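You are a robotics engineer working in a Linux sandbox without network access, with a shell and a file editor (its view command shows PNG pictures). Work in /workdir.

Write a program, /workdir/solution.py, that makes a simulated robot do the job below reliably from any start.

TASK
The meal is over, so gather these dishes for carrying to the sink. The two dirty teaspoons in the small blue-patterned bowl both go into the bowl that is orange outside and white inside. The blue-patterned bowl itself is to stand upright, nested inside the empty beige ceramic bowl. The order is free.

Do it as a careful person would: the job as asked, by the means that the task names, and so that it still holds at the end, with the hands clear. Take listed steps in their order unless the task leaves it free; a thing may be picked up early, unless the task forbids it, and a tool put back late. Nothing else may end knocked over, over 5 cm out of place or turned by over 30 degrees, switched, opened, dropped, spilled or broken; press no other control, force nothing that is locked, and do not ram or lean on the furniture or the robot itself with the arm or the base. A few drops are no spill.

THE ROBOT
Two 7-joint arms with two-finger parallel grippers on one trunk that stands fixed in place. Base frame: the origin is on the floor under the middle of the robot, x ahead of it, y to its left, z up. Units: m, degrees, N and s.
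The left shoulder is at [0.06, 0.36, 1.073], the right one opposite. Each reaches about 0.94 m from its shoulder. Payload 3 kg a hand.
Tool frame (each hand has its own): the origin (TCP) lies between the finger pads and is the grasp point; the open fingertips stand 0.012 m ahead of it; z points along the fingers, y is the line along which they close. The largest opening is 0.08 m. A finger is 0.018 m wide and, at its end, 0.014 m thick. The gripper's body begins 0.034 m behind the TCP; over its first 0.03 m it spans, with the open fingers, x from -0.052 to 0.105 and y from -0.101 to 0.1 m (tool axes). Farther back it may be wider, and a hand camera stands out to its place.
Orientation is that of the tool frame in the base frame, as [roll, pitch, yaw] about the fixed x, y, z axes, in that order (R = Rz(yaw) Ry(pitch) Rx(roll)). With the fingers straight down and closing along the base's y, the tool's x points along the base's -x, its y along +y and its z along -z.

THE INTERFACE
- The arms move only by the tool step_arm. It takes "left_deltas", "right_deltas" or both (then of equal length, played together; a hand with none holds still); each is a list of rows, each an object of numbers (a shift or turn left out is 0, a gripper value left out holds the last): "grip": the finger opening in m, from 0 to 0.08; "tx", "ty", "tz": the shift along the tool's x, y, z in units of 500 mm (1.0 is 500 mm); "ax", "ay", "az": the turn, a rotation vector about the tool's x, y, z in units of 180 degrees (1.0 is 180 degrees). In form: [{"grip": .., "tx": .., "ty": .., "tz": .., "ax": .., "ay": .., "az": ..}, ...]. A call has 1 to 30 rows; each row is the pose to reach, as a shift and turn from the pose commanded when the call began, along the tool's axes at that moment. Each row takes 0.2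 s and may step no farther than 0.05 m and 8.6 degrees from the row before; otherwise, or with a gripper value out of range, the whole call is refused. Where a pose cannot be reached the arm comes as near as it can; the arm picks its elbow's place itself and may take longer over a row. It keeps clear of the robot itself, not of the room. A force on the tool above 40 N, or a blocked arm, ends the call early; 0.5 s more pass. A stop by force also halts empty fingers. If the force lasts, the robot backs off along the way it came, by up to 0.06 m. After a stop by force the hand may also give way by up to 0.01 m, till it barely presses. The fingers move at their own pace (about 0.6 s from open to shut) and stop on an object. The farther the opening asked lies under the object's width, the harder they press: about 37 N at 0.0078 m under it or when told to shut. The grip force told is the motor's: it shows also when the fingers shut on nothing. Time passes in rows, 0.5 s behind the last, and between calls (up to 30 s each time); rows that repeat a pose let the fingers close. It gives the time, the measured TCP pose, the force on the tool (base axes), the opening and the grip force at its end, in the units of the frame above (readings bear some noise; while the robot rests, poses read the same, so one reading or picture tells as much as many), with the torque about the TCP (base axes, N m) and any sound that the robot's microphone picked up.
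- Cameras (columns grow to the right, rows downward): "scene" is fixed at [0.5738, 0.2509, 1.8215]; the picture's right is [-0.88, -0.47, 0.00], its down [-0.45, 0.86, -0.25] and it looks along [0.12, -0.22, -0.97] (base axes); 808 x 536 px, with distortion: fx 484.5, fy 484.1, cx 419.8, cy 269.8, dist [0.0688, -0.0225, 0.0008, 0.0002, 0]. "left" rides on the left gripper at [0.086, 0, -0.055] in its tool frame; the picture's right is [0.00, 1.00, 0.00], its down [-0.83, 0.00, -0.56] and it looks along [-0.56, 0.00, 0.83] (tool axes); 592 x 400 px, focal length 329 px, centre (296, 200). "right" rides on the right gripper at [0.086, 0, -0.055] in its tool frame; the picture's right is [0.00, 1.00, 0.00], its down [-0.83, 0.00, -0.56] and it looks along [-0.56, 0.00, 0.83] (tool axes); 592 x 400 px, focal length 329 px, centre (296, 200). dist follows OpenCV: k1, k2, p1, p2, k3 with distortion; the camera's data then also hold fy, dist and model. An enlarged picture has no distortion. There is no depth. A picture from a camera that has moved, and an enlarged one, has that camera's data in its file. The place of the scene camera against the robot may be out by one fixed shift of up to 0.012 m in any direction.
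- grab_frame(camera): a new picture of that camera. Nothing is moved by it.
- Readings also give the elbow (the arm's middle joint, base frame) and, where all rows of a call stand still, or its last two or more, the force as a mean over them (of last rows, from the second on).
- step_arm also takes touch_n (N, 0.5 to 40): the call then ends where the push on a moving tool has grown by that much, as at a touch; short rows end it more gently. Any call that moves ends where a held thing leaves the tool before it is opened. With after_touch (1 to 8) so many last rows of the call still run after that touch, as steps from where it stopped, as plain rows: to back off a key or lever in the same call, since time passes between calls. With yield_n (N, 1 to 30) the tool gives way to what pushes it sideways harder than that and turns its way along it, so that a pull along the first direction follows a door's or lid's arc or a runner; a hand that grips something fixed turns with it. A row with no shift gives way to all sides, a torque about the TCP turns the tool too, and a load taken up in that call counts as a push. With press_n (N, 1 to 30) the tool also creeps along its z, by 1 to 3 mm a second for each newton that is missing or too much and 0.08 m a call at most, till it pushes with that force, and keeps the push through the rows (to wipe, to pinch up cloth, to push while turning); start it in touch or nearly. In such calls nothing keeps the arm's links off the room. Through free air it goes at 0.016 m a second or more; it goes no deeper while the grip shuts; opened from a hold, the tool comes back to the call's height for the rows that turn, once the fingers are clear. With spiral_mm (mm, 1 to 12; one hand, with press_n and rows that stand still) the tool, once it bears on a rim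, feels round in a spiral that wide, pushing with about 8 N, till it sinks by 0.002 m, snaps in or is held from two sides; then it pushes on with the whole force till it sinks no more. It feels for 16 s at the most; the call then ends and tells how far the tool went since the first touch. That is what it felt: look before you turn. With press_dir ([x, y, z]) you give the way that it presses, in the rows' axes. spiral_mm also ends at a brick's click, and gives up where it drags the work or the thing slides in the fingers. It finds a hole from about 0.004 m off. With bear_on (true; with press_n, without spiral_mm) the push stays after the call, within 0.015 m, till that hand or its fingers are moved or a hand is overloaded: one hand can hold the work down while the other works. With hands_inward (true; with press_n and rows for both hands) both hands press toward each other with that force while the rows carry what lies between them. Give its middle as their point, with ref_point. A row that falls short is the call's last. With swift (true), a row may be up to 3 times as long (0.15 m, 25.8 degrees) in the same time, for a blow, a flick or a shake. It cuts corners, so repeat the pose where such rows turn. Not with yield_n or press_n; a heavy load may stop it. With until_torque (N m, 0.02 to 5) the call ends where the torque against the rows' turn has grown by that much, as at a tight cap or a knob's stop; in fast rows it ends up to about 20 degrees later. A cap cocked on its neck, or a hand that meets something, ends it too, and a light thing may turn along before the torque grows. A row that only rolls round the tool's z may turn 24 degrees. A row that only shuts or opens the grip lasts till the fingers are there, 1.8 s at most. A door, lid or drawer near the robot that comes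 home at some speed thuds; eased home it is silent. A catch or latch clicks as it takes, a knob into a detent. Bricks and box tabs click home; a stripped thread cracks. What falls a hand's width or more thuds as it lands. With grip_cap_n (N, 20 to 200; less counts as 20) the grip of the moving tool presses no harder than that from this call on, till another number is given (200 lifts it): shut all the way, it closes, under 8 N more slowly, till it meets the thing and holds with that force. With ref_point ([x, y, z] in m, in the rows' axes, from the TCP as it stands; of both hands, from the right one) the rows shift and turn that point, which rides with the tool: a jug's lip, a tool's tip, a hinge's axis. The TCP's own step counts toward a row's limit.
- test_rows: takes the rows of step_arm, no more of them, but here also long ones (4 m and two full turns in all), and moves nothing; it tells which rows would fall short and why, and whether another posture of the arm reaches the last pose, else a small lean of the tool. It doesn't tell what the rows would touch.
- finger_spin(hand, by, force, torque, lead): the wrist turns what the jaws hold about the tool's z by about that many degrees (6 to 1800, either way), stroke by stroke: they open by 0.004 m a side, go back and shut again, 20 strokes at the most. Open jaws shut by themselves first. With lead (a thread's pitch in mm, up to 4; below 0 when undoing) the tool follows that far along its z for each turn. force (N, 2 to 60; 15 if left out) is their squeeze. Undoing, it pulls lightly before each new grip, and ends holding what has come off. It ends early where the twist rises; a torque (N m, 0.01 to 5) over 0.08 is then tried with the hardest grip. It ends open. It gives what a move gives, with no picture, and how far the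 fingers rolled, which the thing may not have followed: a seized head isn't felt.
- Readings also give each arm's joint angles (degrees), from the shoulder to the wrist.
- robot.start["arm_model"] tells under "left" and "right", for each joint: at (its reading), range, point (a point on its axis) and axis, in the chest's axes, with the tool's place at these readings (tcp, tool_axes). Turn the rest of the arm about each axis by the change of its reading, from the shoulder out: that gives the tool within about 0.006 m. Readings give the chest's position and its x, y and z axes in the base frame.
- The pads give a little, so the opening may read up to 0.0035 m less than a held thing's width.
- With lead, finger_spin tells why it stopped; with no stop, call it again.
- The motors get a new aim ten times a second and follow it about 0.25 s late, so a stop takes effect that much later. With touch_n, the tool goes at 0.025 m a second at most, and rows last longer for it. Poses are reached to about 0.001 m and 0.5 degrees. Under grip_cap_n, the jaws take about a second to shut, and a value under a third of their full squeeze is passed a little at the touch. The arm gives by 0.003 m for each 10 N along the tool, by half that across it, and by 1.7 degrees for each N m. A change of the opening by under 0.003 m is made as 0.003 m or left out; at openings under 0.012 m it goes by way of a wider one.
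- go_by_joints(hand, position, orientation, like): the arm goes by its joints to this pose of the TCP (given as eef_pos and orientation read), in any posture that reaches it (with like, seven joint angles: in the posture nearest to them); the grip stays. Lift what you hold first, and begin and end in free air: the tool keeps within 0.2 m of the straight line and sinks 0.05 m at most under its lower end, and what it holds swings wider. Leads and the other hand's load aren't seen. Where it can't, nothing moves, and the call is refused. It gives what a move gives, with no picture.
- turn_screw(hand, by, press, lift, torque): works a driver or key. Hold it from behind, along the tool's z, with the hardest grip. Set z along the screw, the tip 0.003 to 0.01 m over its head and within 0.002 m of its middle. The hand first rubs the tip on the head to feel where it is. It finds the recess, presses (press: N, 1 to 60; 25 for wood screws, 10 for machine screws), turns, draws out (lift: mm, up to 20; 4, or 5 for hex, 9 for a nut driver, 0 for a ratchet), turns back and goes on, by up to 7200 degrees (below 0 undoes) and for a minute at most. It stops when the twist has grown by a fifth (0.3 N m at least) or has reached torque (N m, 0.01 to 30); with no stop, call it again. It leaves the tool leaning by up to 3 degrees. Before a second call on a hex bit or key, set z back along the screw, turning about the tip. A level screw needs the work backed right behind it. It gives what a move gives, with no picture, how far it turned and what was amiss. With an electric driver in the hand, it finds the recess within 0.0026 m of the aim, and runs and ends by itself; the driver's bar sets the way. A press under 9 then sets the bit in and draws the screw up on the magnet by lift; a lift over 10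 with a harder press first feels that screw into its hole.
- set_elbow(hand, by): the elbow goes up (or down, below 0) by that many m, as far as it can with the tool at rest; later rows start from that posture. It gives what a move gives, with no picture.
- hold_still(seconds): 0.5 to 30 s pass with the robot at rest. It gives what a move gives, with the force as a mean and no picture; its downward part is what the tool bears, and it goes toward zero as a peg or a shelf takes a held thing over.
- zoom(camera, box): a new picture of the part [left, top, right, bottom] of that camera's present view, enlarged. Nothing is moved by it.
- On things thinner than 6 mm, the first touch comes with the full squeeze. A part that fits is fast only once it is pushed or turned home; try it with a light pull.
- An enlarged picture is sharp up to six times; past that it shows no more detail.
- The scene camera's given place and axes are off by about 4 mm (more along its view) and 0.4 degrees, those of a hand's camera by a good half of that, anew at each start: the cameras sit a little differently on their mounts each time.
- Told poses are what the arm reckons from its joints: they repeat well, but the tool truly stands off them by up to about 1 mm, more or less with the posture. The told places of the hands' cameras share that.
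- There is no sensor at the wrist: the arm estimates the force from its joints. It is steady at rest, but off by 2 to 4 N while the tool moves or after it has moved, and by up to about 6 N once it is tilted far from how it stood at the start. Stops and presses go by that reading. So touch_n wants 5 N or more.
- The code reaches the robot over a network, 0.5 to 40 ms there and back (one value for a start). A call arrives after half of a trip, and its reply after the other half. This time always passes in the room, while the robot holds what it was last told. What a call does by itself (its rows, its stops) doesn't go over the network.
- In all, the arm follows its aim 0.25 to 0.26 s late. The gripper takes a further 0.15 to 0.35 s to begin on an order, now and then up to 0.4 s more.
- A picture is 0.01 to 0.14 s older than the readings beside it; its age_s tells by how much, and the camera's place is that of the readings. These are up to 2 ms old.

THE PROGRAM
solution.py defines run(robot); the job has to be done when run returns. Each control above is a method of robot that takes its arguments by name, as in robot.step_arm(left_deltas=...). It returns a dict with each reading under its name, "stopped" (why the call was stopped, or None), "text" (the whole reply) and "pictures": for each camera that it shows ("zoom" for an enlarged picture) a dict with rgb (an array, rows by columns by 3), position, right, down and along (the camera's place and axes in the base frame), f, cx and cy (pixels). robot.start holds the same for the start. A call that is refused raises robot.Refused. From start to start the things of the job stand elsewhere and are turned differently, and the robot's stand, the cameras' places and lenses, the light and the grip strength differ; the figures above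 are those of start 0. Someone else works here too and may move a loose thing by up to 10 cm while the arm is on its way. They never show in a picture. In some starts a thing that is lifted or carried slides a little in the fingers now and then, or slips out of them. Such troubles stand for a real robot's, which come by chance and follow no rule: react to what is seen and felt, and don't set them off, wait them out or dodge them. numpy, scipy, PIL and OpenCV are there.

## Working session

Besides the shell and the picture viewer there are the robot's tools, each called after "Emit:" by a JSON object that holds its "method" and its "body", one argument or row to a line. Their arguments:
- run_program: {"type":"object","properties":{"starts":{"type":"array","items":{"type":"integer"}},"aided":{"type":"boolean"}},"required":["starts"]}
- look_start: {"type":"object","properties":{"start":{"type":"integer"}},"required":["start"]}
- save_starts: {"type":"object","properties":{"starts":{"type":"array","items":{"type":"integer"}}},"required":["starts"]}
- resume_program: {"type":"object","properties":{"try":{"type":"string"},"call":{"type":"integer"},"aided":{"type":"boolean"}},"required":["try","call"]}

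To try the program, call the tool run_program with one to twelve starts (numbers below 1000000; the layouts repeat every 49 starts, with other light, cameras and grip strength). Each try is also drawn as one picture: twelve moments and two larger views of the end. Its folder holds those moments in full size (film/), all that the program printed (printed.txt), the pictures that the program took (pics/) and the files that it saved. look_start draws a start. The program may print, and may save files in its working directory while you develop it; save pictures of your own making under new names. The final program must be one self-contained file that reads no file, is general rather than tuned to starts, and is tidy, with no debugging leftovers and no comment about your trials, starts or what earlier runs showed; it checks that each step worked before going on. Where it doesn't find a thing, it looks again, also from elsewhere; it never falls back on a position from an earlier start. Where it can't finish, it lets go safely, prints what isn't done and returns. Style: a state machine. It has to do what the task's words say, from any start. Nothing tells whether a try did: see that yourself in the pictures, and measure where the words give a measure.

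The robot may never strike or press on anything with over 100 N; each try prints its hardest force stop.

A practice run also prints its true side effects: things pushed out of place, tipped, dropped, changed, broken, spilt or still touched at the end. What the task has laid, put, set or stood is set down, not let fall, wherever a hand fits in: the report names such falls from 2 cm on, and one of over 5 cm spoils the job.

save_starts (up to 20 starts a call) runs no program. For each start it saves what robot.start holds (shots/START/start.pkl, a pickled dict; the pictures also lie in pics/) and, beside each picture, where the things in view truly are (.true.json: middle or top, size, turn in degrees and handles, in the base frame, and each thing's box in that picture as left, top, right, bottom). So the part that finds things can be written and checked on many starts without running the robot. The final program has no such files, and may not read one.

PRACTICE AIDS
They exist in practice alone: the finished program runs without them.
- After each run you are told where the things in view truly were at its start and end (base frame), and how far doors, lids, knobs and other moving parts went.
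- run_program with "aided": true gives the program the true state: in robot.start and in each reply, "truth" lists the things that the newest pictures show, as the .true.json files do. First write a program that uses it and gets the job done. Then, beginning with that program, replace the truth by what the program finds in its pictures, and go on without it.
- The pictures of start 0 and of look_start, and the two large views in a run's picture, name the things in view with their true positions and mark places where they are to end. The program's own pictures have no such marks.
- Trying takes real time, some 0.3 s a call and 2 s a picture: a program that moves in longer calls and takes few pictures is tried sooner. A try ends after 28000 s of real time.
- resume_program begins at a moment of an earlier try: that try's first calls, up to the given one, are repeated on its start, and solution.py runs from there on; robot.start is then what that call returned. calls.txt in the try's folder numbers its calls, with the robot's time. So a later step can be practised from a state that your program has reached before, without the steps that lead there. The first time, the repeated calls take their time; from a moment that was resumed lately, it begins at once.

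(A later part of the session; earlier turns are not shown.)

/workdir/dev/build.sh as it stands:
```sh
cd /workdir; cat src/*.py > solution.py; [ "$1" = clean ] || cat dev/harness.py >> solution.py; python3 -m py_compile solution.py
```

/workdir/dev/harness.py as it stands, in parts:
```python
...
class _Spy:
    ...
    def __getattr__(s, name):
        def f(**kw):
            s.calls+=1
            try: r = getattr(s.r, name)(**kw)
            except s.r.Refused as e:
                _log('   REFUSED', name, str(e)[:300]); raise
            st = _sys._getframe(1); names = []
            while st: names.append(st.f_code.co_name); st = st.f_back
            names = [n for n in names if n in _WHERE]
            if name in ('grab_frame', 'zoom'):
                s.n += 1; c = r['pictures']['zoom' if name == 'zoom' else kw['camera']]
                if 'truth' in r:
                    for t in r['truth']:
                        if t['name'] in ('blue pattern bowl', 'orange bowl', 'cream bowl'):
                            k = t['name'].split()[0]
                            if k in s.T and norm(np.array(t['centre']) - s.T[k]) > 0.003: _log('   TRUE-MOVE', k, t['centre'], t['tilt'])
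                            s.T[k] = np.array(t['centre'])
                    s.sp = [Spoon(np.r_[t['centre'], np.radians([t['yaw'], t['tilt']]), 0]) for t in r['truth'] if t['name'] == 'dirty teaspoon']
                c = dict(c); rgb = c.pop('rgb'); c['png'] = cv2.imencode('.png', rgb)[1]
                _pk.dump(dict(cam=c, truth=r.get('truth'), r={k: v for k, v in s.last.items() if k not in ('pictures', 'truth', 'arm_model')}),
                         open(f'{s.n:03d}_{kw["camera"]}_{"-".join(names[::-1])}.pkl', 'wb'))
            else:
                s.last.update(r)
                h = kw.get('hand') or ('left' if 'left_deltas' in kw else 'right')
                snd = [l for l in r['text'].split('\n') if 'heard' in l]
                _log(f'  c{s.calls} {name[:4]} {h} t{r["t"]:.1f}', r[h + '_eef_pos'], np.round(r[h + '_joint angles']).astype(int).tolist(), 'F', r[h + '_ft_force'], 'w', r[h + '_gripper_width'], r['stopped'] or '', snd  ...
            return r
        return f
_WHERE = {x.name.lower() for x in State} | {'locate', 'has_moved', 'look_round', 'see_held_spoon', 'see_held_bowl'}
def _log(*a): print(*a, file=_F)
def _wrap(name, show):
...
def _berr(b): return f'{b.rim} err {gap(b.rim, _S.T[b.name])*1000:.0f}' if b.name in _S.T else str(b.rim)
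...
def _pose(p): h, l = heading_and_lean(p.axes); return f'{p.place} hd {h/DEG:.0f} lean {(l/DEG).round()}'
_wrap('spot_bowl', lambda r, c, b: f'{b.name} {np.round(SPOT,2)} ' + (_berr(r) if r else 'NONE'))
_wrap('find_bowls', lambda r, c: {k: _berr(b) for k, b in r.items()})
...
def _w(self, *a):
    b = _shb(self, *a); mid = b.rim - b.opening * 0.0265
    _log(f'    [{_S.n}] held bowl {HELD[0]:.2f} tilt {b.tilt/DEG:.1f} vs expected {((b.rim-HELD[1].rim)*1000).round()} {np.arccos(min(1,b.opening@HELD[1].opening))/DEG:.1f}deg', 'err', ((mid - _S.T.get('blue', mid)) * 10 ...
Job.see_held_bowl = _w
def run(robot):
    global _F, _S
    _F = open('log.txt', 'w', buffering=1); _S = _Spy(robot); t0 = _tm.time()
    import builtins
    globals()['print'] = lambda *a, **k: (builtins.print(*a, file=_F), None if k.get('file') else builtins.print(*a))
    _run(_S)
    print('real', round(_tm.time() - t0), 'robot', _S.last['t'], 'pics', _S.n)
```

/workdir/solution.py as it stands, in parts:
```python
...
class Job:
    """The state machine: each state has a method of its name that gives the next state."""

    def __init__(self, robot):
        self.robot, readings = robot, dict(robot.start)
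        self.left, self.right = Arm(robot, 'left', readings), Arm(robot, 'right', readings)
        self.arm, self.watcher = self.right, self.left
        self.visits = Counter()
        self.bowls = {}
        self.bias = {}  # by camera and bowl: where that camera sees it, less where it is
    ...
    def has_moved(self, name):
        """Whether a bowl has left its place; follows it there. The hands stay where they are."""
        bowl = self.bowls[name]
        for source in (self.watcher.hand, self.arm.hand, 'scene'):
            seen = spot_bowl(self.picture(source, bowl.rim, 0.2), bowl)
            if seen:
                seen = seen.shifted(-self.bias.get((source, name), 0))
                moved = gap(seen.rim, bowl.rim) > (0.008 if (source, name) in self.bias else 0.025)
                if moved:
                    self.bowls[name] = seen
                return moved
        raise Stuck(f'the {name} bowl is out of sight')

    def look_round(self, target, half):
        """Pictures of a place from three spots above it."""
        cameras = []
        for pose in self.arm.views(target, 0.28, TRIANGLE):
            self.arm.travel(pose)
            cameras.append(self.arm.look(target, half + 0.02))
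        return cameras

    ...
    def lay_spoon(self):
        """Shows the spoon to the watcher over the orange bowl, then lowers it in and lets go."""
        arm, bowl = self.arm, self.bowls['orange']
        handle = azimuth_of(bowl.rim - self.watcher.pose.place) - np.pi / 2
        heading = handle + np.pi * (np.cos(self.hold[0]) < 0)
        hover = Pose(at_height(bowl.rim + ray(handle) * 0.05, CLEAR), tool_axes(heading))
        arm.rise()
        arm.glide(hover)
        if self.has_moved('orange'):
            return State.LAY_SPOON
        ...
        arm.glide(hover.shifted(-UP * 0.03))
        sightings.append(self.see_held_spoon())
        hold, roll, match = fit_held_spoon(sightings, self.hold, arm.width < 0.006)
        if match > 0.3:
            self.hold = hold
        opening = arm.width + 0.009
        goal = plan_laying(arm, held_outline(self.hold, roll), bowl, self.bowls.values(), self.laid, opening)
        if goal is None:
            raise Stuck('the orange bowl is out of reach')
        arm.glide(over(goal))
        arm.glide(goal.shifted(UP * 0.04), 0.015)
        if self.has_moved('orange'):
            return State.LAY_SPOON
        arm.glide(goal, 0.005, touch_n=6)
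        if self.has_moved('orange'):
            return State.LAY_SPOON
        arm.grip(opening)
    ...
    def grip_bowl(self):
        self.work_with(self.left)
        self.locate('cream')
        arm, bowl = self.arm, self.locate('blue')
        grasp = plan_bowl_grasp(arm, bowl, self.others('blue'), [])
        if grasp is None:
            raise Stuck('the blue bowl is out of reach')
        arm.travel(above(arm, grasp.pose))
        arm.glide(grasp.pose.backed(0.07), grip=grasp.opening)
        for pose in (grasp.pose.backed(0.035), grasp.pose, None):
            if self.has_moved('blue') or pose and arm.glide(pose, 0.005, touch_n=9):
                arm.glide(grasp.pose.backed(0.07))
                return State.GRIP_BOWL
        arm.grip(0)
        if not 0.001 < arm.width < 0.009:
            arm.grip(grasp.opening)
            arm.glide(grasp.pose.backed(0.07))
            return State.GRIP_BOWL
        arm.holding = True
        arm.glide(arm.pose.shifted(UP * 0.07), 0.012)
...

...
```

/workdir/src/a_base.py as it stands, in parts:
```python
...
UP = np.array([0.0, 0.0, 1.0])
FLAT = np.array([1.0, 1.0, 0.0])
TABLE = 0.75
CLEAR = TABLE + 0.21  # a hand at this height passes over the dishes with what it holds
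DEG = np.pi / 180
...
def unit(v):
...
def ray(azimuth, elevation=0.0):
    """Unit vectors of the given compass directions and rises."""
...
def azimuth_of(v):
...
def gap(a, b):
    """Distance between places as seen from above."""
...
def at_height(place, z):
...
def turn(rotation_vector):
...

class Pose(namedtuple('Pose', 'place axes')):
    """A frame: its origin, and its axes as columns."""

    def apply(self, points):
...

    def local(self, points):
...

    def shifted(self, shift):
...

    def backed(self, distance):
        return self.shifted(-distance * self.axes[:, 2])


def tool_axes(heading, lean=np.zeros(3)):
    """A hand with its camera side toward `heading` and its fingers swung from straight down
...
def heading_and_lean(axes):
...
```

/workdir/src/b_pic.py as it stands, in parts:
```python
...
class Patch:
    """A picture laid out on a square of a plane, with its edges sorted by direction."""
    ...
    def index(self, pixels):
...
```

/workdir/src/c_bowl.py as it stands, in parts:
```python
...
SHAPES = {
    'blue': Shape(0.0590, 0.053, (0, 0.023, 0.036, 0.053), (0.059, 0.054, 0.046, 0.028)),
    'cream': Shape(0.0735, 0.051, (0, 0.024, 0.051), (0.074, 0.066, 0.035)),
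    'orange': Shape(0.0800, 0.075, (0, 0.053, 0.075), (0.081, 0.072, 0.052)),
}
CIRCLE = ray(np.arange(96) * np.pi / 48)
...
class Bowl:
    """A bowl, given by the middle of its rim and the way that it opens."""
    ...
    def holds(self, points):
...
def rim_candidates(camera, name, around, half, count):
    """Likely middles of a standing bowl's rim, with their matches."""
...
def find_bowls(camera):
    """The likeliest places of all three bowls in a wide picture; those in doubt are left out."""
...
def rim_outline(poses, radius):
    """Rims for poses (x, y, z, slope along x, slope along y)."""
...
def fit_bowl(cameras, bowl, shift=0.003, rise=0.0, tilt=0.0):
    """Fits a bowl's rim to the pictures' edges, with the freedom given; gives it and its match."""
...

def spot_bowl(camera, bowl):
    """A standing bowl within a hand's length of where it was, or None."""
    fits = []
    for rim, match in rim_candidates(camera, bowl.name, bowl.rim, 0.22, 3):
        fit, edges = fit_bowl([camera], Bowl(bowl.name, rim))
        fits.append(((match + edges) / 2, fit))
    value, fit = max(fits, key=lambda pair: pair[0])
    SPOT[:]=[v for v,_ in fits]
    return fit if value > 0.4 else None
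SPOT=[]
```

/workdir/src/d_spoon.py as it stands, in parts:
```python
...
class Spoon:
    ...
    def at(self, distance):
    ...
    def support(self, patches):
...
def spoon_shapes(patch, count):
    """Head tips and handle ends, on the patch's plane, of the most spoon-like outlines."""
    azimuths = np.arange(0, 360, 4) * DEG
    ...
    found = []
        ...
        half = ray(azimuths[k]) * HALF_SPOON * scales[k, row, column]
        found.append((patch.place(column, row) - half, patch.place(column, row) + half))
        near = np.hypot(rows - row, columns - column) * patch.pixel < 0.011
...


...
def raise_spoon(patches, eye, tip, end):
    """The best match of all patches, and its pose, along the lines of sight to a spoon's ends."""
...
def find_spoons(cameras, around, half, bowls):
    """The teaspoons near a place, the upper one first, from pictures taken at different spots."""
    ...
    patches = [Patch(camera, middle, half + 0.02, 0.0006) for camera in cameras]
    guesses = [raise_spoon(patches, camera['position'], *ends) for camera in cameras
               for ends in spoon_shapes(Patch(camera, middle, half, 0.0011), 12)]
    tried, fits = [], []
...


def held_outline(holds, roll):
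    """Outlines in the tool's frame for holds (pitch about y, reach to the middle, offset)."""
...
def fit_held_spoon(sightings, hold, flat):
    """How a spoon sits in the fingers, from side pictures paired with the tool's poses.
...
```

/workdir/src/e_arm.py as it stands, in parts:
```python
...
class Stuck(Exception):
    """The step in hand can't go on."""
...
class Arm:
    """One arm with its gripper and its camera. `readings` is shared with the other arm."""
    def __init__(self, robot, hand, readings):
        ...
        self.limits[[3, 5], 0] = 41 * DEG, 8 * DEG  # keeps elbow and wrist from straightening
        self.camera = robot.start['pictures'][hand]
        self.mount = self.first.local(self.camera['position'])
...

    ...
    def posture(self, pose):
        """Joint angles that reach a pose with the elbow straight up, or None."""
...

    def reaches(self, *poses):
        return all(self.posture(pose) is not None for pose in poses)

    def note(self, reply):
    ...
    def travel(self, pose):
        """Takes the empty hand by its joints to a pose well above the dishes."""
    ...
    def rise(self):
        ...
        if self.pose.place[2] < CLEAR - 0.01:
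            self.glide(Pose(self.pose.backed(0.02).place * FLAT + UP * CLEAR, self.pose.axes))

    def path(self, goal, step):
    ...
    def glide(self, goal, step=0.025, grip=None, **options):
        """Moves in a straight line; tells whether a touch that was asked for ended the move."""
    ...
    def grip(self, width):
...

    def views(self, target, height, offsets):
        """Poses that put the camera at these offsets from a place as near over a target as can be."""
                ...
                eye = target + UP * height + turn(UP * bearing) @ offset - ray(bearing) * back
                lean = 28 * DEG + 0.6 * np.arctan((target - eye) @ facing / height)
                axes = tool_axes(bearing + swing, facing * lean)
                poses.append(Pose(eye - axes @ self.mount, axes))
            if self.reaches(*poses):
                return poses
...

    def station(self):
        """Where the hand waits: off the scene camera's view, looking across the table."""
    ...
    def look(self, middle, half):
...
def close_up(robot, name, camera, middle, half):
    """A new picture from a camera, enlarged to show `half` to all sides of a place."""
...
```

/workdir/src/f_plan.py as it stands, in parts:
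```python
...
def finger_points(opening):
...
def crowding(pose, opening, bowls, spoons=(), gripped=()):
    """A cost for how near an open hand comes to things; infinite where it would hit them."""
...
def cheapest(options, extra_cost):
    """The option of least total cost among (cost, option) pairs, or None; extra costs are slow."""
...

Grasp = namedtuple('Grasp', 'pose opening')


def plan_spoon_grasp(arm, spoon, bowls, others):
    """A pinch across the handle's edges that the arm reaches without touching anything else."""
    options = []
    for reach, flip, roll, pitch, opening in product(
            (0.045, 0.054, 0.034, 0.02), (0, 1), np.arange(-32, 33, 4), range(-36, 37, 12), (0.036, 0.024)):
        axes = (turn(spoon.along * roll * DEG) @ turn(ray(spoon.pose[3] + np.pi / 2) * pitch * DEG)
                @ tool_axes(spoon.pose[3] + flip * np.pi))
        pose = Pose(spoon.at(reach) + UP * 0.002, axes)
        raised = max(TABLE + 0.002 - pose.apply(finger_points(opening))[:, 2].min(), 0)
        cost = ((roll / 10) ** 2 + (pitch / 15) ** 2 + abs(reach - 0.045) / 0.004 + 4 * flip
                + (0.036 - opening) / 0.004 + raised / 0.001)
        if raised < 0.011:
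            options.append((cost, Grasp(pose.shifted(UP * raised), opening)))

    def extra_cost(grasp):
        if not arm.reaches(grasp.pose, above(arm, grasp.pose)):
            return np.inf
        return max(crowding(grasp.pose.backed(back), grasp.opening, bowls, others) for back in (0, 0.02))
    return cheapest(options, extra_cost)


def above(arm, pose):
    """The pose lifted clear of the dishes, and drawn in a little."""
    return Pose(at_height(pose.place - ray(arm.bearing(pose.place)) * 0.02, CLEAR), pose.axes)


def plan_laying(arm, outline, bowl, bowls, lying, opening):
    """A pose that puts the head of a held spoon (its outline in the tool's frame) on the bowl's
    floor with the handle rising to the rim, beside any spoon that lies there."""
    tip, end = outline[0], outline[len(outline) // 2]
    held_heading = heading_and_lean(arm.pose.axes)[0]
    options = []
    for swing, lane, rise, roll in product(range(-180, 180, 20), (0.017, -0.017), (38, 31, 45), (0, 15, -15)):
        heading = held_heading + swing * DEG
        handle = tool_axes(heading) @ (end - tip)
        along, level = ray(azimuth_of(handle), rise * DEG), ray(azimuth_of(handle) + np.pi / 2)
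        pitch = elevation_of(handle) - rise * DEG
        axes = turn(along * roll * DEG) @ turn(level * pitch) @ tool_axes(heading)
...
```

View /workdir/dev/v.png

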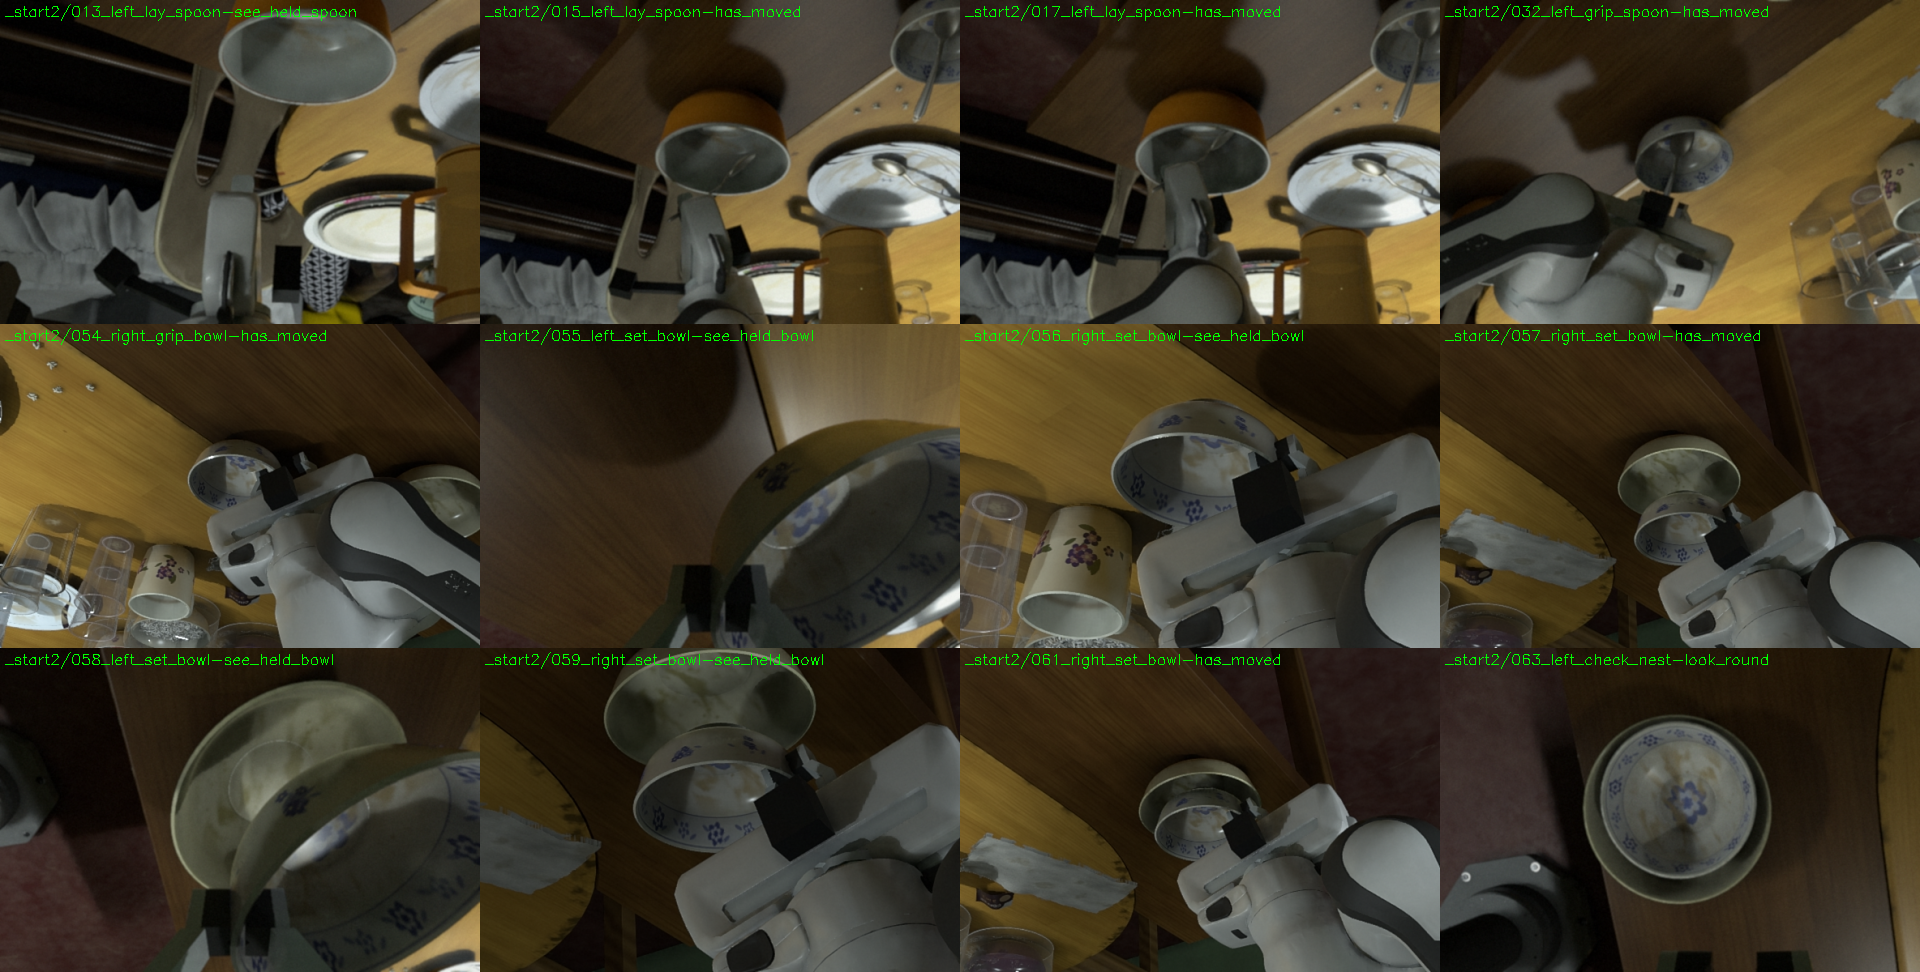

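```bash
cd /workdir; python3 - <<'EOF'
s=open('src/e_arm.py').read()
s=s.replace('''    def reaches(self, *poses):
        return all(self.posture(pose) is not None for pose in poses)
''','''    def strain(self, *poses):
        """A cost for straightening elbow or wrist in any of the poses; infinite out of reach."""
        worst = 0.0
        for pose in poses:
            joints = self.posture(pose)
            if joints is None:
                return np.inf
            worst = max(worst, (46 - joints[3] / DEG) / 5, (24 - joints[5] / DEG) / 4)
        return worst
''').replace("if self.reaches(*poses):","if self.strain(*poses) < np.inf:")
a=s.index("    def views(self"); b=s.index("    def station")
s=s[:a]+'''    def views(self, target):
        """Three poses for seeing a target in depth, from as near above it as the arm gets."""
        bearing, height = self.bearing(target), 0.28
        offsets = np.array([(-0.035, 0.06, 0), (0.045, 0, 0), (-0.035, -0.06, 0)]) @ turn(-UP * bearing)
        for back, swing in product(np.arange(0, 0.3, 0.02), (self.side * np.pi / 2, 0, np.pi)):
            poses, facing = [], ray(bearing + swing)
            for offset in offsets:
                eye = target + UP * height + offset - ray(bearing) * back
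                lean = 28 * DEG + 0.6 * np.arctan((target - eye) @ facing / height)
                if swing == 0:
                    lean = max(lean, 26 * DEG) if self.far(eye) else lean
                axes = tool_axes(bearing + swing, facing * lean)
                poses.append(Pose(eye - axes @ self.mount, axes))
            if self.strain(*poses) < np.inf:
                return poses
        raise Stuck(f'the {self.hand} hand gets no view of its work')

'''+s[b:]
s=s.replace('''                if swing == 0:
                    lean = max(lean, 26 * DEG) if self.far(eye) else lean
''','')
s=s.replace("lean = 28 * DEG + 0.6 * np.arctan((target - eye) @ facing / height)","lean = 28 * DEG + 0.6 * np.arctan(max((target - eye) @ facing, -0.02) / height)")
s=s.replace('''            self.glide(Pose(self.pose.backed(0.02).place * FLAT + UP * CLEAR, self.pose.axes))
''','''            self.glide(self.above(self.pose))

    def above(self, pose):
        """A pose lifted clear of the dishes, and drawn in a little."""
        return pose.shifted(-0.02 * ray(self.bearing(pose.place))).raised_to(CLEAR)
''')
open('src/e_arm.py','w').write(s)
s=open('src/a_base.py').read()
s=s.replace('''    def backed(self''','''    def raised_to(self, height):
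        return Pose(at_height(self.place, height), self.axes)

    def backed(self''')
s=s.replace('''class Pose(''','''def turn_between(a, b):
    """The shortest turn from one unit vector to another."""
    return turn(unit(np.cross(a, b)) * np.arccos(np.clip(a @ b, -1, 1)))


class Pose(''')
open('src/a_base.py','w').write(s)

s=open('src/f_plan.py').read()
s=s[:s.index("Grasp = namedtuple")]+'''Grasp = namedtuple('Grasp', 'pose opening')


def plan_spoon_grasp(arm, spoon, bowls, others):
    """A pinch across the handle's edges that the arm reaches without touching anything else."""
    options, level = [], ray(spoon.pose[3] + np.pi / 2)
    for reach, flip, roll, pitch, opening in product(
            (0.045, 0.054, 0.034, 0.02), (0, 1), range(-36, 37, 4), range(-36, 37, 12), (0.036, 0.024)):
        axes = turn(spoon.along * roll * DEG) @ turn(level * pitch * DEG)
        pose = Pose(spoon.at(reach), axes @ tool_axes(spoon.pose[3] + flip * np.pi))
        raised = max(TABLE + 0.002 - pose.apply(finger_points(opening))[:, 2].min(), 0)
        cost = ((roll / 10) ** 2 + (pitch / 15) ** 2 + abs(reach - 0.045) / 0.004 + 4 * flip
                + (0.036 - opening) / 0.004 + raised / 0.001)
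        if raised < 0.013:
            options.append((cost, Grasp(pose.shifted(UP * raised), opening)))

    def extra_cost(grasp):
        cost = arm.strain(grasp.pose, arm.above(grasp.pose))
        return cost if cost == np.inf else cost + max(
            crowding(grasp.pose.backed(back), grasp.opening, bowls, others) for back in (0, 0.02))
    return cheapest(options, extra_cost)


def plan_laying(arm, outline, bowl, bowls, lying, opening):
    """A pose that puts the head of a held spoon (its outline in the tool's frame) on the bowl's
    floor with the handle rising to the rim, beside any spoon that lies there."""
    tip, end = outline[0], outline[len(outline) // 2]
    options, heading = [], heading_and_lean(arm.pose.axes)[0]
    for swing, lane, rise, roll in product(
            range(-180, 180, 20), (0.017, -0.017), (38, 32, 44), (0, 15, -15, 28, -28)):
        axes = tool_axes(heading + swing * DEG)
        handle = axes @ (end - tip)
        along, level = ray(azimuth_of(handle), rise * DEG), ray(azimuth_of(handle) + np.pi / 2)
        axes = turn(along * roll * DEG) @ turn_between(unit(handle), along) @ axes
        place = bowl.rim - unit(along * FLAT) * 0.042 + level * lane - axes @ tip
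        place[2] = TABLE + 0.009 - (outline @ axes[2]).min()
        options.append((abs(swing) / 40 + abs(rise - 38) / 4 + abs(roll) / 5, Pose(place, axes)))

    def extra_cost(pose):
        room = min([gap(pose.apply(outline)[:, None], spoon.outline).min() for spoon in lying] + [0.004])
        cost = arm.strain(pose, pose.raised_to(CLEAR)) + (0.004 - room) / 0.001
        return cost if cost == np.inf else cost + crowding(pose, opening, bowls, lying)
    return cheapest(options, extra_cost)


def plan_bowl_grasp(arm, bowl, others, spoons):
    """A pinch on the rim, along the wall, that the arm reaches without touching anything else."""
    options, tipped = [], turn_between(UP, bowl.opening)
    for swing, lean, opening in product(range(-180, 180, 15), (16, 20, 24, 28, 32, 10), (0.035, 0.02, 0.012)):
        inward = arm.bearing(bowl.rim) + swing * DEG
        axes = tipped @ tool_axes(inward + arm.side * np.pi / 2, ray(inward) * lean * DEG)
        place = bowl.rim - tipped @ (ray(inward) * 0.056 + UP * 0.011)
        cost = (swing / 30) ** 2 + ((lean - 16) / 5) ** 2 + (0.035 - opening) / 0.003
        options.append((cost - (place[2] - bowl.rim[2]) / 0.004, Grasp(Pose(place, axes), opening)))

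    def extra_cost(grasp):
        cost = arm.strain(grasp.pose, arm.above(grasp.pose))
        return cost if cost == np.inf else cost + crowding(grasp.pose, grasp.opening, others, spoons, [bowl])
    return cheapest(options, extra_cost)


def plan_setting(arm, held, rim, others, leeway):
    """A pose that stands a held bowl upright with its rim's middle at a place, or `leeway` off
    it, away from the fingers."""
    upright, middle = turn_between(held.opening, UP) @ arm.pose.axes, arm.pose.local(held.rim)
    options = []
    for swing, lean in product(range(-180, 180, 10), (0, 6, 12)):
        axes = turn(UP * swing * DEG) @ upright
        inward = unit(axes @ middle * FLAT)
        axes = turn(np.cross(inward, UP) * lean * DEG) @ axes
        options.append((abs(swing) / 30 + lean, Pose(rim + inward * leeway - axes @ middle, axes)))

    def extra_cost(pose):
        cost = arm.strain(pose, pose.shifted(UP * 0.07))
        return cost if cost == np.inf else cost + crowding(pose, 0.013, others)
    return cheapest(options, extra_cost)


def plan_nearer_place(arms, bowl, others):
    """A free place on the table for the bowl, a short way off, that suits both arms better."""
    options = []
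    for direction, distance in product(CIRCLE[::4], (0.05, 0.08, 0.11)):
        way = bowl.rim + np.linspace(0.3, 1, 6)[:, None] * direction * distance
        room = min(gap(way, other.rim).min() - other.shape.radius for other in others)
        if room > bowl.shape.radius + 0.025 and way[-1, 0] > min(other.rim[0] for other in others):
            farthest = max(gap(way[-1], arm.shoulder) for arm in arms)
            options.append((max(farthest, 0.8) + 0.1 * distance - 0.2 * min(room, 0.14), way[-1]))
    return cheapest(options, lambda place: 0)
'''
open('src/f_plan.py','w').write(s)

s=open('src/c_bowl.py').read()
s=s[:s.index("def spot_bowl")]+'''def spot_bowl(camera, bowl):
    """A bowl where it was, or else standing within a hand's length of there; None if unseen."""
    stayed, least = fit_bowl([camera], bowl, 0.004)
    fits = []
    for rim, match in rim_candidates(camera, bowl.name, bowl.rim, 0.22, 3):
        if gap(rim, bowl.rim) > 0.006 or least < 0.3:
            fit, edges = fit_bowl([camera], Bowl(bowl.name, rim))
            fits.append((edges, match, fit))
    SPOT[:] = [round(float(least), 2)] + [(round(float(e), 2), round(float(m), 2)) for e, m, _ in fits]
    fits = [(edges + match, fit) for edges, match, fit in fits if edges + match > 0.75 and edges > least + 0.08]
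    if fits:
        return max(fits, key=lambda pair: pair[0])[1]
    return stayed if least > 0.3 else None
SPOT=[]


def search_bowl(cameras, name, around):
    """The best fit of a bowl that may lean and ride on something, near a place, and its match."""
    shape = SHAPES[name]
    middle = at_height(around, TABLE + shape.height + 0.015)
    patches = [Patch(camera, middle, 0.16, 0.0015) for camera in cameras]
    steps = np.arange(-0.09, 0.091, 0.005)
    places = middle + np.stack(np.meshgrid(steps, steps, np.arange(-0.012, 0.03, 0.008)), -1).reshape(-1, 3)
    slopes = [direction[:2] * np.tan(tilt * DEG) for direction in CIRCLE[::8] for tilt in (13, 26, 39)]
    guesses = []
    for slope in slopes + [np.zeros(2)]:
        poses = np.c_[places, np.tile(slope, (len(places), 1))]
        rims = rim_outline(poses, shape.radius)[:, ::3]
        values = np.mean([patch.support(rims, 0.003).mean(-1) for patch in patches], 0)
        guesses.append((values.max(), Bowl(name, places[np.argmax(values)], unit(np.r_[-slope, 1]))))
    guesses.sort(key=lambda guess: -guess[0])
    return max((fit_bowl(cameras, bowl, 0.003, 0.004, 0.1) for _, bowl in guesses[:4]), key=lambda fit: fit[1])
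'''
open('src/c_bowl.py','w').write(s)

s=open('src/d_spoon.py').read()
s=s.replace("Head tips and handle ends, on the patch's plane, of the most spoon-like outlines.","Match, head tip and handle end, on the patch's plane, of the most spoon-like outlines.")
s=s.replace("found.append((patch.place(column, row) - half, patch.place(column, row) + half))","middle = patch.place(column, row)\n        found.append((best[k, row, column], middle - half, middle + half))")
s=s.replace('''raise_spoon(patches, camera['position'], *ends) for camera in cameras
               for ends in''','''raise_spoon(patches, camera['position'], tip, end) for camera in cameras
               for _, tip, end in''')
open('src/d_spoon.py','w').write(s)
EOF
cat > src/g_job.py <<'EOF'


# ---------------------------------------------------------------- the job

class State(Enum):
    SURVEY = auto()
    COUNT_SPOONS = auto()
    FIND_SPOON = auto()
    SEARCH_TABLE = auto()
    GRIP_SPOON = auto()
    LAY_SPOON = auto()
    CHECK_NEST = auto()
    FIND_BOWL = auto()
    GRIP_BOWL = auto()
    SET_BOWL = auto()
    FINAL_CHECK = auto()
    RECOVER = auto()
    FINISH = auto()
    END = auto()


MOST_VISITS = 14
NESTED_RIM = TABLE + 0.060


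class Job:
    """The state machine: each state has a method of its name that gives the next state."""

    def __init__(self, robot):
        self.robot, readings = robot, dict(robot.start)
        self.left, self.right = Arm(robot, 'left', readings), Arm(robot, 'right', readings)
        self.arm, self.watcher = self.right, self.left
        self.visits = Counter()
        self.bowls = {}
        self.bias = {}  # by hand and bowl: where that hand's camera sees the bowl, less where it is
        self.laid, self.loose = [], []  # the spoons seen in the orange bowl, and those seen elsewhere
        self.grasp = self.hold = None  # where the held thing was taken, and how a spoon sits
        self.released_at = None  # where the fingers last parted with something
        self.nearer_place = None  # set while the blue bowl is being brought within reach
        self.spoons_settled = self.nested = False

    def run(self):
        state = State.SURVEY
        while state is not State.END:
            self.visits[state] += 1
            if self.visits[state] > MOST_VISITS:
                state = State.FINISH
            try:
                state = getattr(self, state.name.lower())()
            except Slipped:
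                print(f'In {state.name}, the held thing slipped out of the fingers.')
                self.released_at = self.arm.pose.place
                state = State.RECOVER
            except (Stuck, self.robot.Refused) as trouble:
                print(f'In {state.name}, {trouble}.')
                state = State.RECOVER

    # -- looking

    def work_with(self, arm):
        self.arm, self.watcher = arm, self.left if arm is self.right else self.right
        self.watcher.travel(self.watcher.station())

    def others(self, name):
        return [bowl for bowl in self.bowls.values() if bowl.name != name]

    def has_moved(self, name):
        """Whether a bowl has left its place; follows it there. The hands stay where they are."""
        bowl = self.bowls[name]
        for arm in (self.watcher, self.arm):
            seen = spot_bowl(arm.look(bowl.rim, 0.2), bowl)
            if seen:
                seen = seen.shifted(-self.bias.get((arm.hand, name), 0))
                moved = gap(seen.rim, bowl.rim) > (0.008 if (arm.hand, name) in self.bias else 0.015)
                if moved:
                    self.bowls[name] = seen
                return moved
        raise Stuck(f'the {name} bowl is out of sight')

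    def look_round(self, place, half):
        """Pictures of a place from three spots above it."""
        cameras, target = [], at_height(place, TABLE + 0.035)
        for pose in self.arm.views(target):
            self.arm.travel(pose)
            cameras.append(self.arm.look(target, half + 0.02))
        return cameras

    def inspect(self, name, half):
        """Measures a bowl's place from above, lets the watcher note it too, and gives the pictures."""
        for _ in range(3):
            bowl = self.bowls[name]
            cameras = self.look_round(bowl.rim, half)
            fit, match = fit_bowl(cameras, bowl, 0.007)
            watched = spot_bowl(self.watcher.look(bowl.rim, 0.2), fit if match > 0.45 else bowl)
            HELD[:] = [match, fit]
            if match > 0.45 and (watched is None or gap(watched.rim, fit.rim) < 0.015):
                self.bowls[name] = fit
                if watched:
                    self.bias[self.watcher.hand, name] = watched.rim - fit.rim
                return cameras
            self.bowls[name] = watched or spot_bowl(cameras[-1], bowl) or bowl
        raise Stuck(f'the {name} bowl is not where it was seen')

    def spoons_astray(self, cameras, place):
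        spoons = find_spoons(cameras, place, 0.125, self.bowls.values())
        return [spoon for spoon in spoons if not self.bowls['orange'].holds(spoon.outline)]

    def spoon_like_places(self):
        """Places on the table where the scene camera shows something like a spoon, best first."""
        self.arm.travel(self.arm.station())
        shapes = []
        for x, y in product((-0.17, 0.05), (-0.42, -0.2, 0.02, 0.24)):
            middle = at_height(self.bowls['blue'].rim + [x, y, 0], TABLE + 0.01)
            camera = close_up(self.robot, 'scene', self.robot.start['pictures']['scene'], middle, 0.2)
            shapes += spoon_shapes(Patch(camera, middle, 0.19, 0.0011), 6)
        places = [self.bowls['orange'].rim]
        for _, tip, end in sorted(shapes, key=lambda shape: -shape[0]):
            if gap(np.array(places), (tip + end) / 2).min() > 0.06:
                places.append((tip + end) / 2)
        return places[1:6]

    def see_held_spoon(self):
        return self.watcher.look(self.arm.pose.place - UP * 0.03, 0.14), self.arm.pose

    def see_held_bowl(self):
        """How the blue bowl hangs in the fingers: as its wall has it, unless it is seen to lean."""
        pose, side = self.arm.pose, self.arm.side
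        expected = Bowl('blue', pose.apply(np.array([0, side * 0.0565, 0.005])),
                        pose.axes @ unit([0, side * 0.29, -0.96]))
        camera = self.watcher.look(expected.rim, 0.11)
        _, plain = fit_bowl([camera], expected, 0.005, 0.004)
        leaning, match = fit_bowl([camera], expected, 0.005, 0.004, 0.2)
        HELD[:] = [(plain, match), expected, leaning]
        if match < max(plain + 0.06, 0.35):
            return expected
        swung = turn_between(expected.opening, leaning.opening)
        return Bowl('blue', pose.place + swung @ (expected.rim - pose.place), leaning.opening)

    # -- handling

    def pinch(self, grasp, widest):
        """Closes in on a grasp in stages, as long as the blue bowl stays put and nothing is in the
        way, and shuts the fingers. Tells whether they hold something; if not, backs away."""
        arm = self.arm
        arm.travel(arm.above(grasp.pose))
        arm.glide(grasp.pose.backed(0.065), grip=grasp.opening)
        for back in (0.03, 0):
            if self.has_moved('blue') or arm.glide(grasp.pose.backed(back), 0.005, touch_n=9):
                break
        else:
            if not self.has_moved('blue'):
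                arm.grip(0)
                if 0.001 < arm.width < widest:
                    arm.holding, self.grasp = True, grasp
                    return True
                arm.grip(grasp.opening)
        arm.glide(grasp.pose.backed(0.065))
        return False

    def let_go(self, opening):
        self.arm.grip(opening)
        self.released_at = self.arm.pose.place
        self.arm.glide(self.arm.pose.backed(0.06), 0.012)

    def put_back(self):
        """Lowers what is held to where it was taken, and lets go."""
        arm = self.arm
        arm.rise()
        arm.glide(arm.above(self.grasp.pose))
        arm.glide(self.grasp.pose.shifted(UP * 0.08))
        arm.glide(self.grasp.pose, 0.005, touch_n=6)
        self.let_go(arm.width + 0.01)

    def bring_bowl_nearer(self):
        """Plans to move the blue bowl to where both hands reach it, with whichever hand can."""
        blue = self.bowls['blue']
        self.nearer_place = plan_nearer_place((self.left, self.right), blue, self.others('blue'))
        if self.nearer_place is None:
            raise Stuck('there is no room to bring the blue bowl nearer')
        self.work_with(min(self.left, self.right, key=lambda arm: gap(arm.shoulder, blue.rim)))
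        return State.FIND_BOWL

    # -- states

    def survey(self):
        """Finds the bowls from above the table, or else from the hands' stations."""
        for arm in (self.arm, self.watcher):
            arm.travel(arm.station())
        found = {}
        for source in ('scene', 'left', 'right'):
            if len(found) < len(SHAPES):
                found = {**find_bowls(self.robot.grab_frame(camera=source)['pictures'][source]), **found}
        for name, bowl in found.items():
            self.bowls[name] = spot_bowl(self.left.look(bowl.rim, 0.2), bowl) or bowl
        if len(self.bowls) < len(SHAPES):
            return State.SURVEY
        return State.CHECK_NEST if self.spoons_settled else State.COUNT_SPOONS

    def count_spoons(self):
        self.work_with(self.right)
        cameras, bowl = self.inspect('orange', 0.1), self.bowls['orange']
        spoons = find_spoons(cameras, bowl.rim, 0.1, self.bowls.values())
        self.laid = [spoon for spoon in spoons if bowl.holds(spoon.outline)]
        self.spoons_settled = len(self.laid) == 2
        return State.CHECK_NEST if self.spoons_settled else State.FIND_SPOON

    def find_spoon(self):
        self.work_with(self.right)
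        cameras = self.inspect('blue', 0.125)
        self.loose = self.spoons_astray(cameras, self.bowls['blue'].rim)
        return State.GRIP_SPOON if self.loose else State.SEARCH_TABLE

    def search_table(self):
        """Looks for a stray spoon: under where the fingers lost it, then all over the table."""
        def places():
            if self.released_at is not None:
                yield self.released_at
            yield from self.spoon_like_places()

        for place in places():
            self.loose = self.spoons_astray(self.look_round(place, 0.125), place)
            if self.loose:
                return State.GRIP_SPOON
        self.spoons_settled = self.visits[State.SEARCH_TABLE] > 1
        return State.CHECK_NEST if self.spoons_settled else State.COUNT_SPOONS

    def grip_spoon(self):
        arm, spoon = self.arm, self.loose[0]
        grasp = plan_spoon_grasp(arm, spoon, self.bowls.values(), self.loose[1:])
        if grasp is None:
            return self.bring_bowl_nearer()
        if not self.pinch(grasp, 0.016):
            return State.FIND_SPOON
        along = spoon.along @ arm.pose.axes
        reach = (arm.pose.place - spoon.middle) @ spoon.along
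        self.hold = np.array([np.arctan2(-along[2], along[0]), reach, 0])
        arm.glide(arm.pose.shifted(UP * 0.05), 0.012)
        return State.LAY_SPOON

    def lay_spoon(self):
        """Shows the spoon to the watcher over the orange bowl, then lowers it in and lets go."""
        arm, bowl = self.arm, self.bowls['orange']
        handle = azimuth_of(bowl.rim - self.watcher.pose.place) - np.pi / 2
        hover = Pose(bowl.rim + ray(handle) * 0.05, tool_axes(handle + np.pi * (np.cos(self.hold[0]) < 0)))
        hover = hover.raised_to(CLEAR)
        while gap(hover.place, arm.shoulder) > 0.76:
            hover = arm.above(hover)
        arm.rise()
        sightings = []
        for pose in (hover.shifted(UP * 0.025), hover):
            arm.glide(pose)
            sightings.append(self.see_held_spoon())
        if self.has_moved('orange'):
            return State.LAY_SPOON
        hold, roll, match = fit_held_spoon(sightings, self.hold, arm.width < 0.006)
        if match > 0.3:
            self.hold = hold
        opening = arm.width + 0.009
        goal = plan_laying(arm, held_outline(self.hold, roll), bowl, self.bowls.values(), self.laid, opening)
        if goal is None:
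            raise Stuck('the orange bowl is out of reach')
        arm.glide(goal.raised_to(CLEAR))
        arm.glide(goal.shifted(UP * 0.04), 0.015)
        if self.has_moved('orange'):
            return State.LAY_SPOON
        arm.glide(goal, 0.005, touch_n=6)
        if self.has_moved('orange'):
            return State.LAY_SPOON
        self.let_go(opening)
        return State.COUNT_SPOONS

    def check_nest(self):
        self.work_with(self.left)
        cameras, cream = self.inspect('cream', 0.11), self.bowls['cream']
        blue, match = fit_bowl(cameras, Bowl('blue', at_height(cream.rim, NESTED_RIM)), 0.007, 0.003, 0.08)
        self.nested = (match > 0.45 and gap(blue.rim, cream.rim) < 0.016 and blue.tilt < 10 * DEG
                       and blue.rim[2] < NESTED_RIM + 0.008)
        HELD[:] = [match, blue.rim - cream.rim, blue.tilt / DEG]
        return State.FINAL_CHECK if self.nested else State.FIND_BOWL

    def find_bowl(self):
        """Measures how the blue bowl stands, or how it leans if it doesn't stand on the table."""
        try:
            cameras = self.inspect('blue', 0.125)
        except Stuck:
            cameras = self.look_round(self.bowls['blue'].rim, 0.15)
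            blue, match = search_bowl(cameras, 'blue', self.bowls['blue'].rim)
            if match < 0.4:
                raise
            self.bowls['blue'] = blue
        self.loose = self.spoons_astray(cameras, self.bowls['blue'].rim)
        return State.GRIP_BOWL

    def grip_bowl(self):
        grasp = plan_bowl_grasp(self.arm, self.bowls['blue'], self.others('blue'), self.loose)
        if grasp is None and self.nearer_place is None:
            return self.bring_bowl_nearer()
        if grasp is None:
            raise Stuck('the blue bowl is out of reach')
        if not self.pinch(grasp, 0.009):
            return State.FIND_BOWL
        self.arm.glide(self.arm.pose.shifted(UP * (0.07 if self.nearer_place is None else 0.03)), 0.012)
        return State.SET_BOWL

    def set_bowl(self):
        """Carries the blue bowl to the beige one, or to its nearer place, and lowers it till it stands."""
        arm, nesting = self.arm, self.nearer_place is None
        rim = at_height(self.bowls['cream'].rim, NESTED_RIM) if nesting else self.nearer_place
        others = [self.bowls['orange']] if nesting else self.others('blue')
        for height in (0.064, 0.064, 0.02) if nesting else (0.025,):
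            if height > 0.02:
                goal = plan_setting(arm, self.see_held_bowl(), rim, others, 0.004 * nesting)
            if goal is None:
                raise Stuck('there is no way to set the blue bowl down')
            arm.glide(goal.shifted(UP * height), 0.018)
            if nesting and self.has_moved('cream'):
                arm.glide(goal.shifted(UP * 0.064), 0.018)
                return State.SET_BOWL
        arm.glide(goal.shifted(-UP * 0.006), 0.004, touch_n=6)
        arm.holding = False
        arm.glide(arm.pose.shifted(unit((rim - arm.pose.place) * FLAT) * 0.002), grip=0.013)
        self.let_go(0.013)
        self.bowls['blue'], self.nearer_place = Bowl('blue', rim), None
        return State.CHECK_NEST if self.spoons_settled else State.FIND_SPOON

    def final_check(self):
        """With both hands clear, looks whether the two filled bowls stand as they were checked."""
        self.work_with(self.right)
        self.arm.travel(self.arm.station())
        if len(self.laid) == 2 and self.has_moved('orange'):
            return State.COUNT_SPOONS
        self.work_with(self.left)
        return State.CHECK_NEST if self.has_moved('cream') else State.FINISH

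    def recover(self):
        if self.arm.holding:
            self.put_back()
        self.nearer_place = None
        return State.SURVEY

    def finish(self):
        """Lets go of anything held, clears the hands away and tells what isn't done."""
        try:
            if self.arm.holding:
                self.put_back()
            for arm in (self.arm, self.watcher):
                arm.travel(arm.station())
        except (Stuck, Slipped, self.robot.Refused):
            print('Not done: the hands could not be cleared away.')
        if len(self.laid) < 2:
            print(f'Not done: {len(self.laid)} of the 2 teaspoons seen in the orange bowl.')
        if not self.nested:
            print('Not done: the blue bowl is not seen nested in the beige bowl.')
        if len(self.laid) == 2 and self.nested:
            print('Done: both teaspoons are in the orange bowl and the blue bowl is nested.')
        return State.END
HELD=[]

def run(robot):
    Job(robot).run()
EOF
python3 - <<'EOF'
s=open('/workdir/dev/harness.py').read()
s=s.replace("{'locate', 'has_moved', 'look_round',","{'inspect', 'has_moved', 'look_round', 'spoon_like_places',")
s=s.replace("{np.round(SPOT,2)}","{SPOT}")
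s=s.replace("f'    [{_S.n}] held bowl {HELD[0]:.2f} tilt","f'    [{_S.n}] held bowl {np.round(HELD[0],2)} seen lean {np.arccos(min(1,HELD[2].opening@HELD[1].opening))/DEG:.1f} tilt")
s=s.replace("def run(robot):","""_ins = Job.inspect
def _w2(self, n, h):
    r = _ins(self, n, h); _log(f'    [{_S.n}] inspect {n} {HELD[0]:.2f}', _berr(HELD[1])); return r
Job.inspect = _w2
_wrap('search_bowl', lambda r, *a: f'{r[1]:.2f} {_berr(r[0])} tilt {r[0].tilt/DEG:.0f}')
_wrap('plan_nearer_place', lambda r, *a: r)
def run(robot):""").replace("r['stopped'] or ''","(r['stopped'] or '')[:90]")
open('/workdir/dev/harness.py','w').write(s)
EOF
sh dev/build.sh
```

```text
(no output)
```

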